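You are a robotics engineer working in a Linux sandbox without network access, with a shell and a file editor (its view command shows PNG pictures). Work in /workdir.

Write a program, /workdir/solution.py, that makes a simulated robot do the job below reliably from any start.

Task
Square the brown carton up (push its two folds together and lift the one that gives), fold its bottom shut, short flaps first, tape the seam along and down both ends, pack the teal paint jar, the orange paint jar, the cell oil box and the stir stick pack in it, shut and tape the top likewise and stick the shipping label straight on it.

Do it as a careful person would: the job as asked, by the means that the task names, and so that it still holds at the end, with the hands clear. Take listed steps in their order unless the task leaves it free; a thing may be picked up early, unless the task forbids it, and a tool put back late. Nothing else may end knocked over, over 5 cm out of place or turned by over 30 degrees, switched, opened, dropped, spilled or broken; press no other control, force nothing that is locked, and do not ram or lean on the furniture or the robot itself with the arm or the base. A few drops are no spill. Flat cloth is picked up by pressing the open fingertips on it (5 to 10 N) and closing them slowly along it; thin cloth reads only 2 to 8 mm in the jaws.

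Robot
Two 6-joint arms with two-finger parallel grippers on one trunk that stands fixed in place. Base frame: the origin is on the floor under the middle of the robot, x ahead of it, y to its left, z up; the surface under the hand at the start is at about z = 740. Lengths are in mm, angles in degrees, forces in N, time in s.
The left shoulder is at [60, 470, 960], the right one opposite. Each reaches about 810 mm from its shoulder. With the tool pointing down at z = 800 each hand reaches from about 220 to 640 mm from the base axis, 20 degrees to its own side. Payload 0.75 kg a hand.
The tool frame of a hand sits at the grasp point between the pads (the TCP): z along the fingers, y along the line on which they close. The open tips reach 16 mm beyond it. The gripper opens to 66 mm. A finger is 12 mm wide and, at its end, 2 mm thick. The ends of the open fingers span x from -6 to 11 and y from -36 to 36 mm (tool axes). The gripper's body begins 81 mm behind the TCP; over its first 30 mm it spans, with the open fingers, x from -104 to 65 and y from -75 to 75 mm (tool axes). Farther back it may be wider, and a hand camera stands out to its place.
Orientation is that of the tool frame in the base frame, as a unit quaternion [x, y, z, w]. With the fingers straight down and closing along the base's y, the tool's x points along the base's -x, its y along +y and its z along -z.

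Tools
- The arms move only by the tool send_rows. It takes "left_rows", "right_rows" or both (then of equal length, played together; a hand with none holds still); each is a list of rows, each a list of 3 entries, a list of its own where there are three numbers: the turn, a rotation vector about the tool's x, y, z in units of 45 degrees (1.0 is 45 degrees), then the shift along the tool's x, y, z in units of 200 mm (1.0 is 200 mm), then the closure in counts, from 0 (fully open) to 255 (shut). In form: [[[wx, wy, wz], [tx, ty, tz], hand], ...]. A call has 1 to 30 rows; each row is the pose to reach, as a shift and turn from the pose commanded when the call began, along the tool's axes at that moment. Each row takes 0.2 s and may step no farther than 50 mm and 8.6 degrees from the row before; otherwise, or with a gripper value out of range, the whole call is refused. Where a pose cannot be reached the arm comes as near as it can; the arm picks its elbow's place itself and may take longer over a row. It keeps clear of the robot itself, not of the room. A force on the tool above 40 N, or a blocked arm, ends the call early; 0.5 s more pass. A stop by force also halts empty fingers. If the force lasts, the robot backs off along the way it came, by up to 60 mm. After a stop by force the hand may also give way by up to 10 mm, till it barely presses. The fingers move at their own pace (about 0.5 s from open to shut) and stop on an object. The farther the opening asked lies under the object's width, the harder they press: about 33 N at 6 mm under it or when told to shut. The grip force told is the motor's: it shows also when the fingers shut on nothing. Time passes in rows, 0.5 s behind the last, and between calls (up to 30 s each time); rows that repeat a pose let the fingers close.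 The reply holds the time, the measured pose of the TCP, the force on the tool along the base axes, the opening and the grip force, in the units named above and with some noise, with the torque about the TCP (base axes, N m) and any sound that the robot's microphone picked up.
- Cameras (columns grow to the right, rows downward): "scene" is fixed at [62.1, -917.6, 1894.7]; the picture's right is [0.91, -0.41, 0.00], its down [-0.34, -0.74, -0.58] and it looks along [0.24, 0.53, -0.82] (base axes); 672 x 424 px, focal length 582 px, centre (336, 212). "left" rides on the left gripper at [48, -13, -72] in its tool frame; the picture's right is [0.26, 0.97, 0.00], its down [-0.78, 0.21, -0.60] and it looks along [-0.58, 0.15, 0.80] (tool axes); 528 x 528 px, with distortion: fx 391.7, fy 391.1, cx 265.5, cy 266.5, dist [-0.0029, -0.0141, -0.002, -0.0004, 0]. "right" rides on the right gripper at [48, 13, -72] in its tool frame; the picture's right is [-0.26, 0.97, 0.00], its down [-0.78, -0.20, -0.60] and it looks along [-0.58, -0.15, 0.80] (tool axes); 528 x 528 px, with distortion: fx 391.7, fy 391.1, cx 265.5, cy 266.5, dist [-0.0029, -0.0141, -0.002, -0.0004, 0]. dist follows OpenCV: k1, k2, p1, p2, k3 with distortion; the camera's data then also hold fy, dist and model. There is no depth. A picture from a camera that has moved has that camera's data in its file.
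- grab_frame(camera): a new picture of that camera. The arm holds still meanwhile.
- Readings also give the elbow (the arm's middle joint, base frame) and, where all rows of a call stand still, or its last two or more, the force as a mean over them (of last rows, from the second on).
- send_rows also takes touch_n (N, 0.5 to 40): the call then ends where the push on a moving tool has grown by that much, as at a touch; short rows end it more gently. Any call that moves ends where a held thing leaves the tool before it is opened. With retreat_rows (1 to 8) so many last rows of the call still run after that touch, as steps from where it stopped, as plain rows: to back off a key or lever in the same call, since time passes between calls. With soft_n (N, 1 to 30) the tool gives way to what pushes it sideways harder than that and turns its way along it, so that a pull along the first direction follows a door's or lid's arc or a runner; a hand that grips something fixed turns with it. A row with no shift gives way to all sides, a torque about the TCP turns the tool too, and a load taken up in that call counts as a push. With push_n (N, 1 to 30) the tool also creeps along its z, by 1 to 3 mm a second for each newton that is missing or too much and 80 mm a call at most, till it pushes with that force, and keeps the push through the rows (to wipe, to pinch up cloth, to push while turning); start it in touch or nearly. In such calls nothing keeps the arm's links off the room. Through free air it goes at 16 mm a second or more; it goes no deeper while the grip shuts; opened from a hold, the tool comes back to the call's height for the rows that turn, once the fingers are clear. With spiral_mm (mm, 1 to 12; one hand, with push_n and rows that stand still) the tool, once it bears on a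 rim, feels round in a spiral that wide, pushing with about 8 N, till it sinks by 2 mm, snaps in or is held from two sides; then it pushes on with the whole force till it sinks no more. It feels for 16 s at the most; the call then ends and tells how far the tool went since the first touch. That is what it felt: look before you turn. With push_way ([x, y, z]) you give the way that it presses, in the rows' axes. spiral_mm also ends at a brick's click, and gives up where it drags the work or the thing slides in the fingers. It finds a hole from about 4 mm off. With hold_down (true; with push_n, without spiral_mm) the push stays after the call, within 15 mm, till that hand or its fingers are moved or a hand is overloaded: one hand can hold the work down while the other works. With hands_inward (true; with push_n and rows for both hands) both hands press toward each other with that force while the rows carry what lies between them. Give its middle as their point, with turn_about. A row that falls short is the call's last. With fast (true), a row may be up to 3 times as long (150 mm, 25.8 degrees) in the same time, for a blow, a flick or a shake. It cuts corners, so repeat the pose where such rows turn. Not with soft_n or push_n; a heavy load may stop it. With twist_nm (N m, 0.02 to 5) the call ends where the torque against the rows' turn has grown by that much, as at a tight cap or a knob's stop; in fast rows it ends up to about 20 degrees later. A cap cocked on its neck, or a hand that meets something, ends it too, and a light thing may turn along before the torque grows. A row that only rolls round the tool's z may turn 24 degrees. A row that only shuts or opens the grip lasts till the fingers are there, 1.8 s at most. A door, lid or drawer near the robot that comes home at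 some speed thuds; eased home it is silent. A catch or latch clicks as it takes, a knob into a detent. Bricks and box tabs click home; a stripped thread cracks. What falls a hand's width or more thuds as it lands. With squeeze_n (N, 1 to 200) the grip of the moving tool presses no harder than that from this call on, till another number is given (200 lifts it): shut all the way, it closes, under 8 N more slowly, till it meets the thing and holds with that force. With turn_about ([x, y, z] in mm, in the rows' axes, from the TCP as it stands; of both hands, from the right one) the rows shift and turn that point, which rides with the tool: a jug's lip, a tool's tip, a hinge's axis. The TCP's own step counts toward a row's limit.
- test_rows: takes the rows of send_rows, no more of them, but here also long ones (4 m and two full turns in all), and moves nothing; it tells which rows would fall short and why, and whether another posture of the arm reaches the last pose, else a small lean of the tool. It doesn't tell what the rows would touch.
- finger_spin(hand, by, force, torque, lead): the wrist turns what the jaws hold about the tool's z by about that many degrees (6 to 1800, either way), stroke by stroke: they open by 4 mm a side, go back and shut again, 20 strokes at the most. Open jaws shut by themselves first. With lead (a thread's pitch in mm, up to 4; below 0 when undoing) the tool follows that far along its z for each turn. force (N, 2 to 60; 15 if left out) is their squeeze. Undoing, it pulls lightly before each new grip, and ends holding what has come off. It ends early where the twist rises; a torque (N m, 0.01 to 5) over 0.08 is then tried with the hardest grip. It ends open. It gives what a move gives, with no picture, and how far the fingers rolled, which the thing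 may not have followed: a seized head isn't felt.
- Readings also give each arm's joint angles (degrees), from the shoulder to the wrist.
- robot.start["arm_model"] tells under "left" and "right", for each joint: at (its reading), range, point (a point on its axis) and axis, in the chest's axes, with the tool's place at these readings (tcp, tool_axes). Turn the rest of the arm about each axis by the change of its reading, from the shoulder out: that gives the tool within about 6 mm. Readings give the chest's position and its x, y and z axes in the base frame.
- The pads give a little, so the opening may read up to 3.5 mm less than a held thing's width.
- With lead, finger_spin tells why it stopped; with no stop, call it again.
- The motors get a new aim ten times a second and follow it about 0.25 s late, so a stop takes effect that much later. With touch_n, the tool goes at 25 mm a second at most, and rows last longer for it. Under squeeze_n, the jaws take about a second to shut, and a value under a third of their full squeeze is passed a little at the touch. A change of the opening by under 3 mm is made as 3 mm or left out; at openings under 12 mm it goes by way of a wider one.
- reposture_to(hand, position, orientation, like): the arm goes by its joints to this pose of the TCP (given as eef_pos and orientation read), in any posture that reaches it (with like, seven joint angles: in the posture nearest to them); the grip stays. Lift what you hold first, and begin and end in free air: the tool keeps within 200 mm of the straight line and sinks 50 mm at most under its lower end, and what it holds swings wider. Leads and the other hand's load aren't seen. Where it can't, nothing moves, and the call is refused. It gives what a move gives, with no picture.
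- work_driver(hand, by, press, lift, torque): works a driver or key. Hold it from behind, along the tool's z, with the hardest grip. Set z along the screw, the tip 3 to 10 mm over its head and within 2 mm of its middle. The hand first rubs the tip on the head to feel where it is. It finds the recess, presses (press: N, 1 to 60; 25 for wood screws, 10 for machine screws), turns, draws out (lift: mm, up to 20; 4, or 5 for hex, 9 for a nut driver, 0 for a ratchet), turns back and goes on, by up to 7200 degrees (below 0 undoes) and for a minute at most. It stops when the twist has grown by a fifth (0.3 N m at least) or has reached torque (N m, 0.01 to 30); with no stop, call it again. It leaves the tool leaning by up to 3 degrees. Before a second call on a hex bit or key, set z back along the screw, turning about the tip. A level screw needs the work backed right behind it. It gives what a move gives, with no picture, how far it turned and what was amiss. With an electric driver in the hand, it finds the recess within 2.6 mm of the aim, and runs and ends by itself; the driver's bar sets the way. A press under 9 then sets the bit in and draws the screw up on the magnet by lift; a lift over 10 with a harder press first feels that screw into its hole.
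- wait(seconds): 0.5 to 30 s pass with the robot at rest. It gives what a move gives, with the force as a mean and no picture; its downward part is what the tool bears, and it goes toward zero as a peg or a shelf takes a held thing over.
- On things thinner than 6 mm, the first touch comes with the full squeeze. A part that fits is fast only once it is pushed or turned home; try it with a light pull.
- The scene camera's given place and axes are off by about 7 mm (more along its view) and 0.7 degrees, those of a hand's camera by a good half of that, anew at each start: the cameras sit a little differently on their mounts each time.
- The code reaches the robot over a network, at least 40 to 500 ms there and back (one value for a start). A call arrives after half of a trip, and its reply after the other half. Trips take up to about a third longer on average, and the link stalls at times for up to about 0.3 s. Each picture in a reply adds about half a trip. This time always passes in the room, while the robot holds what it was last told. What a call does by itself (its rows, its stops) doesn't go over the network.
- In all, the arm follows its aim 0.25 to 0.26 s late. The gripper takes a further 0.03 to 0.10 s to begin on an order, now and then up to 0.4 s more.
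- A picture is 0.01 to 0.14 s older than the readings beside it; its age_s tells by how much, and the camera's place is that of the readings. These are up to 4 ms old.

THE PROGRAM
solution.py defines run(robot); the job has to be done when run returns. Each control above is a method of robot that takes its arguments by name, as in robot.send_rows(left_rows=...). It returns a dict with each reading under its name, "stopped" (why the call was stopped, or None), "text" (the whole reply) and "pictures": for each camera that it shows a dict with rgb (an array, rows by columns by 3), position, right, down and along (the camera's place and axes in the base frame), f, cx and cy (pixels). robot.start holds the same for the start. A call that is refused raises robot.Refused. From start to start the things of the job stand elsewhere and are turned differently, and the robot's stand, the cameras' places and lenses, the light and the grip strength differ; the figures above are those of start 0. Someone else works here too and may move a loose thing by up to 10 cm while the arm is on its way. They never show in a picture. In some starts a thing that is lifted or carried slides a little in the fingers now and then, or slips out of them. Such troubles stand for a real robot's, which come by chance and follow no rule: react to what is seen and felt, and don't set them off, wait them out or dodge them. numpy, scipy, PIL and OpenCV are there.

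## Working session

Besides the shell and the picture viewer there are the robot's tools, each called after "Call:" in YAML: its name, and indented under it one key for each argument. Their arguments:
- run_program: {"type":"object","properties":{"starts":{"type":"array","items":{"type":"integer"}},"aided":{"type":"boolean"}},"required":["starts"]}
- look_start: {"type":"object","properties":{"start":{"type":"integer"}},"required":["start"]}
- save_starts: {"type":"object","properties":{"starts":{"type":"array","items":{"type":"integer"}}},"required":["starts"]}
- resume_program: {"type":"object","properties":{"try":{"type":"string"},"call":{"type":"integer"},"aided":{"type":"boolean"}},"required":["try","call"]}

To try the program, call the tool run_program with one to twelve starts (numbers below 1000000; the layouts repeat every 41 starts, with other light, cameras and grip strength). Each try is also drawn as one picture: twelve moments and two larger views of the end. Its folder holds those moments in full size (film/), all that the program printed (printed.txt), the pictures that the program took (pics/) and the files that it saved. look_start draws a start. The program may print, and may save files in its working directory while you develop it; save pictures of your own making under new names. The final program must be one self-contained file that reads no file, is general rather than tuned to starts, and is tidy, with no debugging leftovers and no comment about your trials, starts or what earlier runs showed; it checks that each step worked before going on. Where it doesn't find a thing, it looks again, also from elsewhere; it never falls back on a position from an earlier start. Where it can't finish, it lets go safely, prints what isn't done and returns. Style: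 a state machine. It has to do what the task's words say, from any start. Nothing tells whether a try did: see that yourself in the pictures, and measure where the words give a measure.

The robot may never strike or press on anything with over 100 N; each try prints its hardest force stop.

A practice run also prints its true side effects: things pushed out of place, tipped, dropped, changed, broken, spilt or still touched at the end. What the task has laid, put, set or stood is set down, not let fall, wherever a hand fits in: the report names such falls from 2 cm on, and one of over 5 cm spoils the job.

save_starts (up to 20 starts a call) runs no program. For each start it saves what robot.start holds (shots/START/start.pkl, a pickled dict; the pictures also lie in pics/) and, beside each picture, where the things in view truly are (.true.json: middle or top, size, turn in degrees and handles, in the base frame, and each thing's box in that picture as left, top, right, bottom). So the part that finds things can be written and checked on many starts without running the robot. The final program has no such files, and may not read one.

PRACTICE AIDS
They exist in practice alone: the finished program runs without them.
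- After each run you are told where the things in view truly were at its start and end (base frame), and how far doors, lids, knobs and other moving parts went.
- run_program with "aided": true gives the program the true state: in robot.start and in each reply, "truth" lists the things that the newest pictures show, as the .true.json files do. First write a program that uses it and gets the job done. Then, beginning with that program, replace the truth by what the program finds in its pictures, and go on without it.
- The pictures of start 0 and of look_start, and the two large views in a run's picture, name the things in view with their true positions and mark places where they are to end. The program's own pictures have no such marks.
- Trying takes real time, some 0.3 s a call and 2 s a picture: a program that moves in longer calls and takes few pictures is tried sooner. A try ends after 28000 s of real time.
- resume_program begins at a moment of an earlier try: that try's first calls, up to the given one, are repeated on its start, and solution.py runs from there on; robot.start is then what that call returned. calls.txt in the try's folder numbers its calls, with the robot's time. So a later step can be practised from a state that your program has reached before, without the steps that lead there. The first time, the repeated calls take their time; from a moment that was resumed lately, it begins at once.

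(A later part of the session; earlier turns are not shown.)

```bash
cd /workdir && ls && wc -l src/*.py && grep -E 'TROUBLE|FAILED|SHORT|thud|STOPPED' runs/141_*/log.txt | head -50
```

```text
dev
pics
runs
shots
solution.py
src
src_ctx10
src_ctx11
src_ctx12
src_ctx13
src_ctx14
src_ctx15
src_ctx16
src_ctx9
start0
   143 src/00_head.py
   191 src/10_arm.py
   181 src/20_rig.py
    73 src/25_route.py
   246 src/30_calib.py
   216 src/40_vision.py
   122 src/50_model.py
   169 src/65_job.py
   191 src/68_room.py
   179 src/70_erect.py
   207 src/72_flaps.py
   171 src/74_tape.py
   201 src/76_pack.py
   134 src/78_label.py
    76 src/90_main.py
  2500 total
runs/141_start144/log.txt:    STOPPED 604 stopped in row 7 (right hand): the held thing left the tool; the commanded pose is now the measured 
runs/141_start144/log.txt:! TROUBLE 606 pack stir sticks: stopped in row 7 (right hand): the held thing left the tool; the commanded pose is now the measured one ['76:200', '76:188', '76:124', '20:107']
runs/141_start151/log.txt:! TROUBLE 443 pack teal jar: the teal paint jar seems to have moved ['76:200', '76:186', '76:113', '65:113']
runs/141_start152/log.txt:! TROUBLE 498 pack teal jar: the teal paint jar seems to have moved ['76:200', '76:186', '76:113', '65:113']
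runs/141_start153/log.txt:! TROUBLE 473 pack teal jar: the teal paint jar seems to have moved ['76:200', '76:186', '76:113', '65:113']
runs/141_start157/log.txt:! TROUBLE 671 pack stir sticks: the stir stick pack seems to have moved ['76:200', '76:186', '76:113', '65:113']
runs/141_start159/log.txt:! TROUBLE 492 pack orange jar: the orange paint jar seems to have moved ['76:199', '76:159', '76:113', '65:113']
runs/141_start159/log.txt:! TROUBLE 787 tape top: the gun sits badly in the hand ['74:166', '74:124', '74:66', '00:25']
runs/141_start160/log.txt:    STOPPED 303 stopped in row 13 (right hand): the held thing left the tool; the commanded pose is now the measured
runs/141_start160/log.txt:! TROUBLE 305 tape bottom: stopped in row 13 (right hand): the held thing left the tool; the commanded pose is now the measured one ['74:165', '74:47', '20:107', '20:103']
```

```bash
cd /workdir && cat dev/build.sh && cat src/00_head.py src/10_arm.py
```

```text
#!/bin/bash
# build.sh final|dev
cd /workdir
if [ "$1" = final ]; then python3 - <<'P'
import glob
open('/workdir/solution.py','w').write('\n\n\n'.join(open(f).read().strip('\n') for f in sorted(glob.glob('/workdir/src/*.py')))+'\n')
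P
python3 -m pyflakes solution.py 2>/dev/null; python3 -c "import solution"; wc solution.py; else cp dev/stub.py solution.py; fi
"""Erect, fill, tape and label a carton with two soft arms.

Lengths are in mm, angles in degrees, forces in N, all in the base frame.
"""
from collections import Counter, namedtuple
from contextlib import suppress
from copy import copy
from functools import lru_cache, partial
from itertools import product

import cv2
import numpy as np
from scipy import sparse
from scipy.spatial.transform import Rotation

TABLE = 740.0


class Trouble(Exception):
    """A step did not work out."""


def require(ok, otherwise):
    if not ok:
        raise Trouble(otherwise)


# ---------------------------------------------------------------- geometry

def vec(*values):
    return np.array(values, float)


UP = vec(0, 0, 1)
MIDDLE = vec(400, -200, TABLE)      # of the work on the table
norm = np.linalg.norm


def unit(v):
    return np.asarray(v, float) / norm(v)


def sin(angle):
    return np.sin(np.radians(angle))


def cos(angle):
    return np.cos(np.radians(angle))


def wrap(angle, period=360):
    return (angle + period / 2) % period - period / 2


def heading(angle):
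    return vec(cos(angle), sin(angle), 0)


def azimuth(v):
    return np.degrees(np.arctan2(v[1], v[0]))


def rot_x(a):
    return np.array([[1, 0, 0], [0, cos(a), -sin(a)], [0, sin(a), cos(a)]])


def rot_y(a):
    return np.array([[cos(a), 0, sin(a)], [0, 1, 0], [-sin(a), 0, cos(a)]])


def rot_z(a):
    return np.array([[cos(a), -sin(a), 0], [sin(a), cos(a), 0], [0, 0, 1]])


def turn(rotation_vector):
    return Rotation.from_rotvec(rotation_vector, degrees=True).as_matrix()


def rotvec(matrix):
    return Rotation.from_matrix(matrix).as_rotvec(degrees=True)


def aim(az, dip, roll=0):
    """Tool axes for fingers that point toward az and dip below the level.

    At roll 0 the jaws close level and the camera hangs below the fingers.
    """
    return rot_z(az) @ rot_y(dip - 90) @ np.diag([-1., 1, -1]) @ rot_z(roll)


class Pose(namedtuple("Pose", "p R")):
    """A place p and axes R."""

    def at(self, local):
        return self.p + np.asarray(local, float) @ self.R.T

    def local(self, point):
        return (point - self.p) @ self.R

    def shifted(self, shift):
        return Pose(self.p + shift, self.R)

    def raised(self, height):
        return self.shifted(UP * height)

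    def backed(self, distance):
        return self.shifted(-distance * self.R[:, 2])

    def turned(self, rotation, pivot):
        return Pose(pivot + rotation @ (self.p - pivot), rotation @ self.R)

    def then(self, other):
        return Pose(self.at(other.p), self.R @ other.R)

    def inverse(self):
        return Pose(-self.p @ self.R, self.R.T)

    def apart(self, other):
        return norm(other.p - self.p), norm(rotvec(self.R.T @ other.R))

    def toward(self, other, share):
        return Pose(self.p + share * (other.p - self.p),
                    self.R @ turn(share * rotvec(self.R.T @ other.R)))


class Block(namedtuple("Block", "pose half")):
    """A cuboid, by its middle and its half sizes."""

    def clearance(self, points):
        return (np.abs(self.pose.local(points)) - self.half).max(-1).min()


def displacement(errors, pivot=MIDDLE):
    """A shift by the first three errors after a turn by the next three."""
    return Pose(np.zeros(3), np.eye(3)).turned(
        turn(errors[3:6]), pivot).shifted(errors[:3])


def tips_at(point, axes):
    """The tool pose that has the middle of the fingertips at a point."""
    return Pose(point - 16 * axes[:, 2], axes)


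# ---------------------------------------------------------------- the arms

OPEN, SHUT = 0, 255
JOINT_LOW = vec(-172, -100, 5, -172, -102, -172)
JOINT_HIGH = vec(172, 68, 175, 172, 123, 172)
COMPLIANCE = vec(.8, .127, .155, .88, .38, 2.9)     # degrees per N m of load
OWN_SAG = vec(0, .18, .08, .6, .4, .2)              # per N m of own weight
FRICTION = vec(.08, .33, .36, .17, .18, .2)         # degrees of dead band
GEAR_FRICTION = vec(0, .06, .02, 0, 0, 0)           # more per N m
UPPER_ARM, FOREARM, HAND, CRANK = 305.94, 300.0, 199.9, 11.31
TOOL_AXES = aim(0, 0)
PLATFORM = Block(Pose(np.zeros(3), np.eye(3)), vec(195, 999, 833))  # robot's stand


def closure(gap):
    """The gripper value for an opening in mm."""
    return int(np.clip(255 * (1 - gap / 66), OPEN, SHUT))


class Arm:
    """One arm. Its joint angles and poses are true ones: read plus offset."""

    def __init__(self, name):
        self.name = name
        self.side = 1 if name == "right" else -1
        self.shoulder = vec(60, -470 * self.side, 960)
        self.bias = np.zeros(6)         # lead learnt from the last errors
        self.push = np.zeros(3)         # force that the hand is to exert
        self.lean = np.zeros(6)         # the way each joint last turned
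        self.grip = OPEN
        self.sent = None                # the command that rows start from
        self.goal = None                # joint angles aimed at
        self.obstacles = [PLATFORM]
        self.correct(np.zeros(18))
        self.carry()

    def correct(self, errors):
        """Allow for six errors each of its stand, joints and camera mount."""
        self.errors, self.offset = errors, errors[6:12]
        self.stand = displacement(errors)

    def carry(self, weight=0.0, centre=(0, 0, 0), outline=()):
        """Note what is held; its centre and outline are in the tool's axes."""
        self.load, self.held = (weight, centre), list(outline)
        self.pusher = np.zeros(3)       # the point that exerts the push

    def read(self, reply):
        name = self.name
        raw = np.delete(reply[name + "_joint angles"], 2)
        self.told = self.stand.then(Pose(
            reply[name + "_eef_pos"],
            Rotation.from_quat(reply[name + "_orientation"]).as_matrix()))
        self.q = self.nearby(raw, self.told) + self.offset
        self.pose = self.forward(self.q)
        self.force = vec(*reply[name + "_ft_force"])
        self.gap = reply[name + "_finger_gap"]

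    def nearby(self, q, pose):
        """Joint angles next to q that put the tool at the pose."""
        here, jacobian = self.forward(q), self.jacobian(q)
        miss = np.r_[np.degrees(pose.p - here.p) / 1000,
                     rotvec(pose.R @ here.R.T)]
        return q + np.linalg.solve(
            jacobian.T @ jacobian + 1e-3 * np.eye(6), jacobian.T @ miss)

    def links(self, q):
        """The joints' axes, a point on each, and the tool's pose."""
        shoulder = self.stand.at(self.shoulder)
        waist = self.stand.R @ rot_z(self.side * q[0])
        elbow = shoulder + waist @ rot_y(q[1]) @ vec(60, 0, 300)
        forearm = waist @ rot_y(q[1] + q[2] - 90)
        wrist = elbow + FOREARM * forearm[:, 0]
        rolled = forearm @ rot_x(self.side * q[3])
        hand = rolled @ rot_y(q[4]) @ rot_x(self.side * q[5])
        axes = np.array([self.side * waist[:, 2], waist[:, 1], waist[:, 1],
                         self.side * forearm[:, 0], rolled[:, 1],
                         self.side * hand[:, 0]])
        points = np.array([shoulder] * 2 + [elbow] + [wrist] * 3)
        return axes, points, Pose(wrist + HAND * hand[:, 0], hand @ TOOL_AXES)

    def forward(self, q):
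        return self.links(q)[2]

    def jacobian(self, q, point=None):
        """Shift (m) of a point on the tool and its turn, per joint radian."""
        axes, points, tool = self.links(q)
        lever = ((tool.p if point is None else point) - points) / 1000
        return np.c_[np.cross(axes, lever), axes].T

    def postures(self, pose):
        """The joint angles, with the wrist either way, that reach a pose."""
        pose = self.stand.inverse().then(pose)
        wrist = pose.p - HAND * pose.R[:, 2] - self.shoulder
        c = (wrist @ wrist - UPPER_ARM ** 2 - FOREARM ** 2) / (
            2 * UPPER_ARM * FOREARM)
        if abs(c) > 1:
            return []
        bend = np.degrees(np.arccos(c))
        rise = (azimuth([norm(wrist[:2]), wrist[2]])
                + azimuth([UPPER_ARM + FOREARM * c, FOREARM * sin(bend)]))
        m = (rot_z(azimuth(wrist)) @ rot_y(bend - rise)).T @ pose.R \
            @ TOOL_AXES.T
        pitch = np.degrees(np.arccos(np.clip(m[0, 0], -1, 1)))
        found = [vec(self.side * azimuth(wrist), 90 - CRANK - rise,
                     bend + CRANK,
                     self.side * azimuth([-s * m[2, 0], s * m[1, 0]]),
                     s * pitch,
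                     self.side * azimuth([s * m[0, 2], s * m[0, 1]]))
                 for s in (1, -1)]
        return [q for q in found if self.margin(q) >= 0]

    def margin(self, q):
        """How far the nearest joint is from its limit."""
        raw = q - self.offset
        return min((raw - JOINT_LOW).min(), (JOINT_HIGH - raw).min())

    def follow(self, q, poses):
        """Joint angles along the poses, going on from q; None if it jumps."""
        path = []
        for pose in poses:
            options = self.postures(pose)
            if not options:
                return None
            best = min(options, key=lambda x: np.abs(x - q).sum())
            if np.abs(best - q).max() > (50 if abs(q[4]) > 8 else 100):
                return None
            path.append(best)
            q = best
        return path

    def command(self, q):
        """The pose to ask for so that the arm rests at q and pushes so."""
        axes, points, tool = self.links(q)
        elbow, wrist = points[2:4]

        def torque(weight, centre):
            return np.cross(centre - points, -weight * UP / 1000).dot(
                axes.T).diagonal()

        upper = torque(7.8, (self.shoulder + 3 * elbow) / 4)
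        lower = torque(7.2, .4 * elbow + .6 * wrist)
        own = (upper * (np.arange(6) < 2) + lower * (np.arange(6) < 3)
               + torque(7, tool.at((-8, 0, -113))))
        held = torque(self.load[0], tool.at(self.load[1]))
        friction = FRICTION + GEAR_FRICTION * np.abs(own + held)
        pushing = self.push @ self.jacobian(q, tool.at(self.pusher))[:3]
        return self.forward(
            q - self.offset + self.bias + friction * self.lean - OWN_SAG * own
            + COMPLIANCE * (pushing - held))

    def give_up(self):
        """Aim at where the arm is, with no lead."""
        self.bias, self.lean = np.zeros((2, 6))
        self.goal, self.push = self.q, np.zeros(3)
        self.sent = self.command(self.q)

    @property
    def target(self):
        return self.forward(self.goal)

    @property
    def tips(self):
        return self.pose.at((0, 0, 16))

    @property
    def lag(self):
        """How far the fingertips are from their aim."""
        return norm(self.tips - self.target.at((0, 0, 16)))


def spread(waypoints, mm, deg):
    """Poses in small steps along lists of waypoints that are run together."""
    rows = []
    for i in range(max(map(len, waypoints)) - 1):
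        legs = [(w[min(i, len(w) - 1)], w[min(i + 1, len(w) - 1)])
                for w in waypoints]
        length = max(np.max(np.divide(a.apart(b), (mm, deg))) for a, b in legs)
        steps = max(1, int(np.ceil(length - 1e-6)))
        rows += [[a.toward(b, k / steps) for a, b in legs]
                 for k in range(1, steps + 1)]
    return [list(path) for path in zip(*rows)]


def eased(start, path):
    """The joint path with shorter steps at both of its ends."""
    before = path[-2] if len(path) > 1 else start
    first = [start + .4 * (path[0] - start)] if len(path) > 1 else []
    last = [before + share * (path[-1] - before) for share in (.55, .85, 1)]
    return first + path[:-1] + last
```

```bash
cd /workdir && cat src/20_rig.py src/25_route.py src/30_calib.py
```

```text
# ---------------------------------------------------------------- moving

class Stopped(Trouble):
    """A move was ended early."""


class Rig:
    """Both arms, driven to true poses."""

    def __init__(self, robot):
        self.robot = robot
        self.left, self.right = self.arms = Arm("left"), Arm("right")
        self.scene_error = np.zeros(6)
        self.greys = {}
        self.heard = []
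        self.take(robot.start)
        for arm in self.arms:
            arm.sent, arm.goal = arm.told, arm.q
            arm.mount = arm.told.inverse().then(
                camera_pose(robot.start["pictures"][arm.name]))

    def take(self, reply):
        self.reply = reply
        self.heard.append(str(reply.get("heard") or ""))
        for arm in self.arms:
            arm.read(reply)
        return reply

    def call(self, control, **arguments):
        try:
            return self.take(getattr(self.robot, control)(**arguments))
        except self.robot.Refused as refusal:
            raise Stopped(refusal) from None

    def wait(self):
        self.call("wait", seconds=.5)

    def anchor(self, arm):
        """Command the present pose absolutely, so that rows start from it."""
        arm.give_up()
        place, axes = arm.stand.inverse().then(arm.sent)
        try:
            self.call("reposture_to", hand=arm.name, position=place.tolist(),
                      orientation=Rotation.from_matrix(axes).as_quat().tolist(),
                      like=np.insert(arm.goal - arm.offset, 2, 0).tolist())
        except Stopped:
            arm.sent = arm.told

    def play(self, paths, push=None, relax=False, **options):
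        """Run joint paths of equal length, {arm: [angles]}, together.

        push, {arm: force}, is built up on the way; relax lets former pushes
        and the learnt lead die away.
        """
        commands = []
        for arm, path in paths.items():
            poses, bias, before = [arm.sent], arm.bias, arm.push
            after = (push or {}).get(arm, before * (not relax))
            for k, q in enumerate(path, 1):
                share = k / len(path)
                arm.lean = np.clip(arm.lean + (q - arm.goal) / .1, -1, 1)
                arm.bias = bias * (1 - share * relax)
                arm.push = before + share * (after - before)
                arm.goal = q
                poses.append(arm.command(q))
            commands.append(poses)
        commands = spread(commands, 48, 8.3)
        for first in range(0, len(commands[0]), 30):
            rows = {}
            for arm, poses in zip(paths, commands):
                poses = poses[first:first + 30]
                steps = [arm.sent.inverse().then(pose) for pose in poses]
                rows[arm.name + "_rows"] = [
                    [(rotvec(s.R) / 45).tolist(), (s.p / 200).tolist(),
                     arm.grip] for s in steps]
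                arm.sent = poses[-1]
            reply = self.call("send_rows", **rows, **options)
            if reply["stopped"] or "out of reach" in reply["text"]:
                for arm in self.arms:
                    self.anchor(arm)
                raise Stopped(reply["stopped"] or "a pose was out of reach")

    def plan(self, left, right, mm, deg):
        """Joint paths along straight lines through the waypoints."""
        ways = {arm: [arm.target] + ([way] if isinstance(way, Pose) else way)
                for arm, way in zip(self.arms, (left, right)) if way}
        paths = {}
        for arm, poses in zip(ways, spread(list(ways.values()), mm, deg)):
            start = arm.follow(arm.q, [arm.target])
            arm.goal = start[0] if start else arm.goal
            paths[arm] = arm.follow(arm.goal, poses)
            if paths[arm] is None:
                raise Trouble(f"the {arm.name} arm cannot follow its path")
        joints = np.hstack([[arm.goal] + path for arm, path in paths.items()])
        joints = np.vstack([
            np.linspace(a, b, 2 + int(np.abs(b - a).max() / (1.5 * deg)))[1:]
            for a, b in zip(joints, joints[1:])])
        return dict(zip(paths, map(list, np.hsplit(joints, len(paths)))))

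    def move(self, left=None, right=None, mm=30, deg=7, relax=True, **options):
        """Go through a pose or a list of poses with either arm or both."""
        paths = self.plan(left, right, mm, deg)
        self.play({arm: eased(arm.goal, path) for arm, path in paths.items()},
                  relax=relax, **options)

    def go(self, arm, way, **options):
        self.move(**{arm.name: way}, **options)

    def learn(self, arm, gain, keep_push=True):
        """Add a share of the joints' errors to the lead. With keep_push, what
        would change the force of the push is left out."""
        error = arm.goal - arm.q
        if np.abs(error[[3, 5]]).max() > 12:
            wrong = arm.pose.inverse().then(arm.target)
            error = arm.nearby(arm.q, arm.pose.then(wrong)) - arm.q
        if keep_push and arm.push.any():
            load = arm.push @ arm.jacobian(arm.q, arm.pose.at(arm.pusher))[:3]
            give = COMPLIANCE * load
            error = error - give * (load @ error) / (load @ give)
        overshot = error * arm.lean < -.12
        arm.lean = np.where(np.abs(error) > .12, np.sign(error), arm.lean)
        arm.bias = arm.bias + gain * error * np.where(overshot, .5, 1)

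    def settle(self, *arms, within=1.8, tries=1, gain=.9):
        """Close in on the poses aimed at."""
        for _ in range(tries):
            off = [arm for arm in arms if arm.lag > within]
            if not off:
                return
            for arm in off:
                self.learn(arm, gain, keep_push=False)
            self.play({arm: [arm.goal] * 2 for arm in off})

    def reach(self, arm, way, **options):
        self.go(arm, way, **options)
        self.settle(arm)

    def track(self, left=None, right=None, limit=26):
        """Follow poses one by one against loads; False if they are too great."""
        ways = {arm: way for arm, way in zip(self.arms, (left, right)) if way}
        for i in range(max(map(len, ways.values()))):
            step = [way and way[min(i, len(way) - 1)] for way in (left, right)]
            self.play(self.plan(*step, 20, 6))
            if any(norm(arm.force) > limit or arm.lag > 25 for arm in ways):
                return False
            for arm in ways:
                self.learn(arm, .7)
        return True

    def grip(self, arm, value, **options):
        """Move the fingers, and wait until they are there or stand still."""
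        arm.grip = value
        for _ in range(3):
            before = arm.gap
            self.play({arm: [arm.goal] * 3}, **options)
            if abs(closure(arm.gap) - value) < 14 or abs(arm.gap - before) < 1.5:
                return

    def swing(self, left=None, right=None):
        """Go to postures by the joints."""
        goals = {arm: q for arm, q in zip(self.arms, (left, right))
                 if q is not None}
        steps = 1 + int(max(np.abs((q - arm.goal) / (4, 4, 4, 6, 6, 7)).max()
                            for arm, q in goals.items()))
        self.play({arm: eased(arm.goal, [
            arm.goal + (q - arm.goal) * k / steps for k in range(1, steps + 1)])
            for arm, q in goals.items()}, relax=True)
        for arm, q in goals.items():
            if arm.pose.apart(arm.target)[0] > 20:
                self.anchor(arm)
                self.play({arm: eased(arm.goal, [q])})

    def look(self, arm=None):
        """A picture from an arm's camera, or from the scene camera."""
        name = arm.name if arm else "scene"
        view = View(self.robot.grab_frame(camera=name)["pictures"][name], arm)
        view.correct(arm.errors if arm else self.scene_error)
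        view.grey = self.greys.get(arm)
        return view


# ---------------------------------------------------------------- routes

HAND_POINTS = np.array(
    [(x, y, z) for x, half, depths in (
        (-22, 75, (-81, -111)), (22, 75, (-81, -111)), (65, 28, (-81, -111)),
        (-104, 25, (-81, -130)), (-63, 25, (-81, -130)),
        (-32, 42, (-140, -220)), (32, 42, (-140, -220)), (0, 36, (16,)))
     for y in (-half, half) for z in depths], float)
BODY_POINTS = HAND_POINTS[HAND_POINTS[:, 2] < 0]


def headroom(arm, q, heaps):
    """How far the hand and what it holds stay above the platform, the things
    on the table, the leaflet behind them, and heaps (centre, radius)."""
    points = arm.forward(q).at(np.vstack([HAND_POINTS, *arm.held]))
    floor = np.maximum(TABLE + np.where(points[:, 0] < 215, 97, 80),
                       TABLE + 2 * (points[:, 0] - 610))
    for centre, radius in heaps:
        outside = np.maximum(0, norm((points - centre)[:, :2], axis=1) - radius)
        floor = np.maximum(floor, centre[2] - 3 * outside)
    return (points[:, 2] - floor).min()


def branches(arm, poses):
    """(margin, first posture) for the ways to run through the poses."""
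    dense = spread([[poses[0]] + list(poses)], 25, 6)[0]
    swept = np.vstack([pose.at(BODY_POINTS) for pose in dense])
    room = min(block.clearance(swept) for block in arm.obstacles)
    found = []
    for q in arm.postures(poses[0]):
        path = arm.follow(q, dense)
        if path and room > 0:
            found.append((min(min(arm.margin(x), abs(x[4]) + 3,
                                  x[2] - CRANK - 5, room) for x in path), q))
    return found


def ease(arm, *options):
    """The margin with which an arm can run through the best list of poses."""
    return max([margin for poses in options
                for margin, _ in branches(arm, poses)], default=-1)


def choose(arm, options, enough=15):
    """The list of poses, and its first posture, that suits the arm best."""
    rated = [(min(margin, enough) - .02 * np.abs(q - arm.goal).sum() - .3 * i,
              i, q) for i, poses in enumerate(options)
             for margin, q in branches(arm, poses)]
    if not rated:
        raise Trouble(f"out of the {arm.name} arm's reach")
    _, i, q = max(rated, key=lambda entry: entry[0])
    return options[i], q


def route(arm, goal, heaps):
    """Postures by which the arm swings to the goal and keeps its headroom."""
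    def lifted(q, by):
        return q + vec(0, -.55, -.3, 0, 0, 0) * by

    need = min(10, headroom(arm, arm.goal, heaps) - 8,
               headroom(arm, goal, heaps) - 8)
    middle = (arm.goal + goal) / 2
    ways = [[]] + [[lifted(middle, by)] for by in (10, 20, 35)] + [
        [lifted(arm.goal, by), lifted(goal, by)] for by in (10, 20, 35, 50)]
    for way in ways:
        stops = [arm.goal] + way + [goal]
        if all(headroom(arm, q, heaps) >= need and arm.margin(q) >= 0
               for a, b in zip(stops, stops[1:])
               for q in np.linspace(a, b, 12)):
            return stops[1:]
    raise Trouble(f"no free way for the {arm.name} arm")


# ---------------------------------------------------------------- cameras

def camera_pose(picture):
    u, _, v = np.linalg.svd(np.c_[picture["right"], picture["down"],
                                  picture["along"]])
    return Pose(vec(*picture["position"]), u @ v)


class View:
    """A picture with its camera's pose (x right, y down, z along)."""

    def __init__(self, picture, arm):
        self.arm = arm
        self.lens = np.array([[picture["f"], 0, picture["cx"]],
                              [0, picture.get("fy", picture["f"]),
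                               picture["cy"]], [0, 0, 1]])
        self.rgb = cv2.undistort(
            np.ascontiguousarray(picture["rgb"], np.uint8), self.lens,
            np.array(picture.get("dist", np.zeros(5)), float))
        self.grey = None                # how this camera shows the table
        self.told = camera_pose(picture)
        if arm:
            self.model = copy(arm)
            self.raw = arm.nearby(arm.q - arm.offset, arm.stand.then(
                self.told).then(arm.mount.inverse()))

    def correct(self, errors):
        """Set the pose for the errors of the scene camera or of the arm."""
        if self.arm:
            self.model.correct(errors)
            self.q = self.raw + self.model.offset
            self.pose = self.model.forward(self.q).then(self.model.mount).then(
                displacement(errors[12:], np.zeros(3)))
        else:
            self.pose = displacement(errors).then(self.told)

    def twists(self):
        """The camera's shift (mm) and turn (rad) per unit of each error."""
        units = np.repeat([1, np.radians(1)], 3)
        by_stand = np.eye(6)
        by_stand[:3, 3:] = np.cross(self.pose.p - MIDDLE, np.eye(3))
        if not self.arm:
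            return by_stand * units
        by_joint = self.model.jacobian(self.q, self.pose.p) * np.radians(
            np.repeat([1000, 1], 3))[:, None]
        return np.c_[by_stand * units, by_joint,
                     np.kron(np.eye(2), self.pose.R) * units]

    def flat(self, pixels):
        """Picture coordinates at unit depth."""
        return (np.array(pixels) - self.lens[:2, 2]) / self.lens.diagonal()[:2]

    def rays(self, flat):
        rays = np.c_[flat, np.ones(len(flat))] @ self.pose.R.T
        return rays / norm(rays, axis=1, keepdims=True)

    def pixels(self, points):
        local = self.pose.local(points) @ self.lens.T
        return np.where(local[..., 2:] > 10,
                        local[..., :2] / np.maximum(local[..., 2:], 10), -1e4)


def features(view):
    """Distinct spots of a picture, apart from the fingers."""
    mask = np.full(view.rgb.shape[:2], 255, np.uint8)
    if view.arm:
        for finger in ([(0, 220), (170, 135), (185, 200), (15, 528), (0, 528)],
                       [(360, 195), (415, 185), (528, 255), (528, 528),
                        (425, 528)]):
            cv2.fillPoly(mask, [np.array(finger)], 0)
        mask = np.ascontiguousarray(mask[:, ::-view.arm.side])
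    spots, looks = cv2.SIFT_create(1000, contrastThreshold=.02).detectAndCompute(
        cv2.cvtColor(view.rgb, cv2.COLOR_RGB2GRAY), mask)
    if len(spots) < 8:
        return np.zeros((0, 2)), np.zeros((0, 128), np.float32)
    return (view.flat([spot.pt for spot in spots]),
            np.sqrt(looks / looks.sum(1, keepdims=True)))


def matches(a, b, spots_a, spots_b, slack):
    """Index pairs of the spots that two views share."""
    (flat_a, looks_a), (flat_b, looks_b) = spots_a, spots_b
    if min(len(flat_a), len(flat_b)) < 8:
        return []
    likeness = looks_a @ looks_b.T
    second, best = np.partition(likeness, -2, axis=1)[:, -2:].T
    mate = likeness.argmax(1)
    across = np.cross(unit(b.pose.p - a.pose.p), a.rays(flat_a))
    off_plane = (across * b.rays(flat_b[mate])).sum(1) / norm(across, axis=1)
    i = np.flatnonzero((1 - best < .6 * (1 - second)) & (best > .9)
                       & (likeness.argmax(0)[mate] == np.arange(len(mate)))
                       & (np.abs(off_plane) < sin(slack)))
    if len(i) < 7:
        return []
    pairs = flat_a[i], flat_b[mate[i]]
    fits = [(cv2.findHomography(*pairs, cv2.RANSAC, .0065)[1], 6)]
    if len(i) >= 12:
        fits.append((cv2.findEssentialMat(*pairs, np.eye(3), cv2.RANSAC, .99,
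                                          .0026)[1], 12))
    keep = np.zeros(len(i), bool)
    for inliers, least in fits:
        if inliers is not None and inliers.sum() >= least:
            keep |= inliers.ravel() > 0
    return zip(i[keep], mate[i[keep]])


def sightings(views):
    """Arrays of view, point and picture place for points seen thrice."""
    spots = [features(view) for view in views]
    first = np.cumsum([0] + [len(flat) for flat, _ in spots])
    links = np.array([(first[a] + i, first[b] + j)
                      for a in range(len(views)) for b in range(a)
                      for i, j in matches(views[a], views[b], spots[a],
                                          spots[b], 9)]).reshape(-1, 2)
    _, point = sparse.csgraph.connected_components(sparse.coo_matrix(
        (np.ones(len(links)), links.T), (first[-1],) * 2), directed=False)
    view = np.repeat(np.arange(len(views)), np.diff(first))
    _, which, repeats = np.unique(point * len(views) + view,
                                  return_inverse=True, return_counts=True)
    keep = repeats[which] == 1
    keep &= np.bincount(point, keep)[point] >= 3
    return (view[keep], np.unique(point[keep], return_inverse=True)[1],
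            np.vstack([flat for flat, _ in spots])[keep])


def sum_by(index, values):
    total = np.zeros((index.max() + 1,) + values.shape[1:])
    np.add.at(total, index, values)
    return total


ARM_SPREAD = (5, 5, 5, .3, .3, .01, 1.3, .4, .3, 2.5, 1.8, 1.8, 2, 2, 5, .4, .4, .4)
LEVELS = (0, 8, 34, 75)     # of the table and of printed tops on it


def adjust(views):
    """Bundle adjustment: the errors of the left arm, the right arm and the
    scene camera, their uncertainty, the share of the sightings that agree, and
    the places of the spots."""
    prior = vec(*ARM_SPREAD, *ARM_SPREAD, 15, 15, 15, .6, .6, .6) ** -2
    parts = [slice(36, 42) if not view.arm else
             slice(0, 18) if view.arm.side < 0 else slice(18, 36)
             for view in views]
    seen_by, point, flat = sightings(views)
    if len(point) < 100:
        raise Trouble("too little to see for the calibration")
    errors, places = np.zeros(42), None
    for scale in (30, 30, 20, 12, 8, 5, 3, 2, 1.5, 1.2, 1, 1, 1, 1):
        twists = np.zeros((len(views), 6, 42))
        for view, part, twist in zip(views, parts, twists):
            view.correct(errors[part])
            twist[:, part] = view.twists()
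        eyes = np.array([view.pose.p for view in views])[seen_by]
        axes = np.array([view.pose.R for view in views])[seen_by]
        if places is None:
            rays = np.einsum("nij,nj->ni", axes, np.c_[flat, np.ones(len(flat))])
            rays /= norm(rays, axis=1, keepdims=True)
            across = np.eye(3) - rays[:, :, None] * rays[:, None]
            places = np.linalg.solve(
                sum_by(point, across) + 1e-7 * np.eye(3),
                sum_by(point, across @ eyes[:, :, None]))[:, :, 0]
        sight = places[point] - eyes
        local = np.einsum("nji,nj->ni", axes, sight)
        depth = np.maximum(local[:, 2:], 20)
        miss = (local[:, :2] / depth - flat) * 390
        root = (local[:, 2] > 20) * (
            1 + (norm(miss, axis=1) / scale) ** 2) ** -.75
        by_place = np.concatenate(
            [np.tile(np.eye(2), (len(flat), 1, 1)),
             -(local[:, :2] / depth)[:, :, None]], 2
        ) @ axes.transpose(0, 2, 1) * (390 * root / depth[:, 0])[:, None, None]
        by_error = np.concatenate(
            [-by_place, np.cross(by_place, sight[:, None])], 2) @ twists[seen_by]
        both = np.concatenate([by_error, (miss * root[:, None])[:, :, None]], 2)
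        mixed = sum_by(point, by_place.transpose(0, 2, 1) @ both)
        moved = np.linalg.solve(sum_by(
            point, by_place.transpose(0, 2, 1) @ by_place) + 1e-5 * np.eye(3),
            mixed)
        normal = (np.tensordot(both, both, ([0, 1], [0, 1]))
                  - np.tensordot(mixed, moved, ([0, 1], [0, 1])))
        covariance = np.linalg.inv(normal[:-1, :-1] + np.diag(prior))
        step = -covariance @ (normal[:-1, -1] + prior * errors)
        errors = errors + step
        places = places - np.clip(moved @ np.r_[step, 1], -60, 60)
    return errors, np.sqrt(covariance.diagonal()), np.mean(root > .5), places


def levelling(places):
    """The displacement that brings the most places to their known levels."""
    def merit(errors):
        heights = displacement(errors).at(places)[:, 2:] - TABLE
        return (np.sqrt(np.exp(-((heights - LEVELS) / 1.5) ** 2).sum(0)).sum()
                - 2 * errors[3:] @ errors[3:])

    tilts = np.linspace(-.7, .7, 15)
    return max((vec(0, 0, *errors, 0) for errors in product(
        np.linspace(-8, 8, 33), tilts, tilts)), key=merit)


PARK = vec(0, -25, 105, 0, 75, 0)
SURVEY = {
    "left": [(40, 20, 75, -10, 75, -15), (30, 30, 70, 15, 70, -45),
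             (60, 10, 80, -20, 75, -35), (65, 20, 65, 0, 95, -10),
             (75, 30, 75, -30, 75, -25), (55, 0, 95, 10, 85, 25),
             (55, -5, 110, -20, 60, 5), (40, 50, 50, 55, 70, 15),
             (60, 45, 45, -5, 85, 70), (60, 40, 35, -5, 90, -10),
             (55, 30, 40, -10, 90, -80), (70, 30, 90, -85, 30, -145),
             (80, 5, 105, -70, 45, -135), (50, 10, 105, 85, 25, 35),
             (55, 25, 80, -25, 20, 150)],
    "right": [(20, -5, 130, 25, 25, 50), (35, -15, 115, 15, 65, -5),
              (45, 10, 100, -10, 60, -50), (5, 15, 85, 0, 80, -105),
              (-25, -10, 105, 0, 85, -110), (5, -40, 140, 15, 60, -85),
              (-5, -40, 160, 5, 25, -95), (50, -10, 140, 90, 15, 25),
              (15, -30, 145, 15, 20, 115), (55, 15, 100, -20, 60, 145),
              (40, 5, 95, -5, 70, 130), (60, 15, 75, 5, 70, 95),
              (35, 20, 80, -5, 40, 130), (35, 20, 70, -5, 85, 45),
              (80, -35, 150, -65, 60, -40)]}


def calibrate(rig):
    """Find the arms' errors and the cameras' colour casts from pictures in many
    postures."""
    for arm in rig.arms:
        rig.anchor(arm)
    unparked = rig.look()
    rig.swing(PARK, PARK)
    views = [max(unparked, rig.look(), key=lambda view: table_shown(view).mean())]
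    for arm in rig.arms:
        for posture in SURVEY[arm.name]:
            rig.swing(**{arm.name: vec(*posture)})
            views.append(rig.look(arm))
        rig.swing(**{arm.name: PARK})
    errors, doubt, agreeing, places = adjust(views)
    require(agreeing > .5 and doubt[[9, 10, 27, 28]].max() < .25,
            "the calibration is not sure enough")
    level = levelling(places)
    rig.scene_error = errors[36:] + level
    for arm, own in zip(rig.arms, errors[:36].reshape(2, 18)):
        arm.correct(own + np.pad(level, (0, 12)))
    rig.greys = {arm: table_colour([view for view in views if view.arm is arm])
                 for arm in (None, *rig.arms)}
    rig.wait()
    for arm in rig.arms:
        rig.anchor(arm)
```

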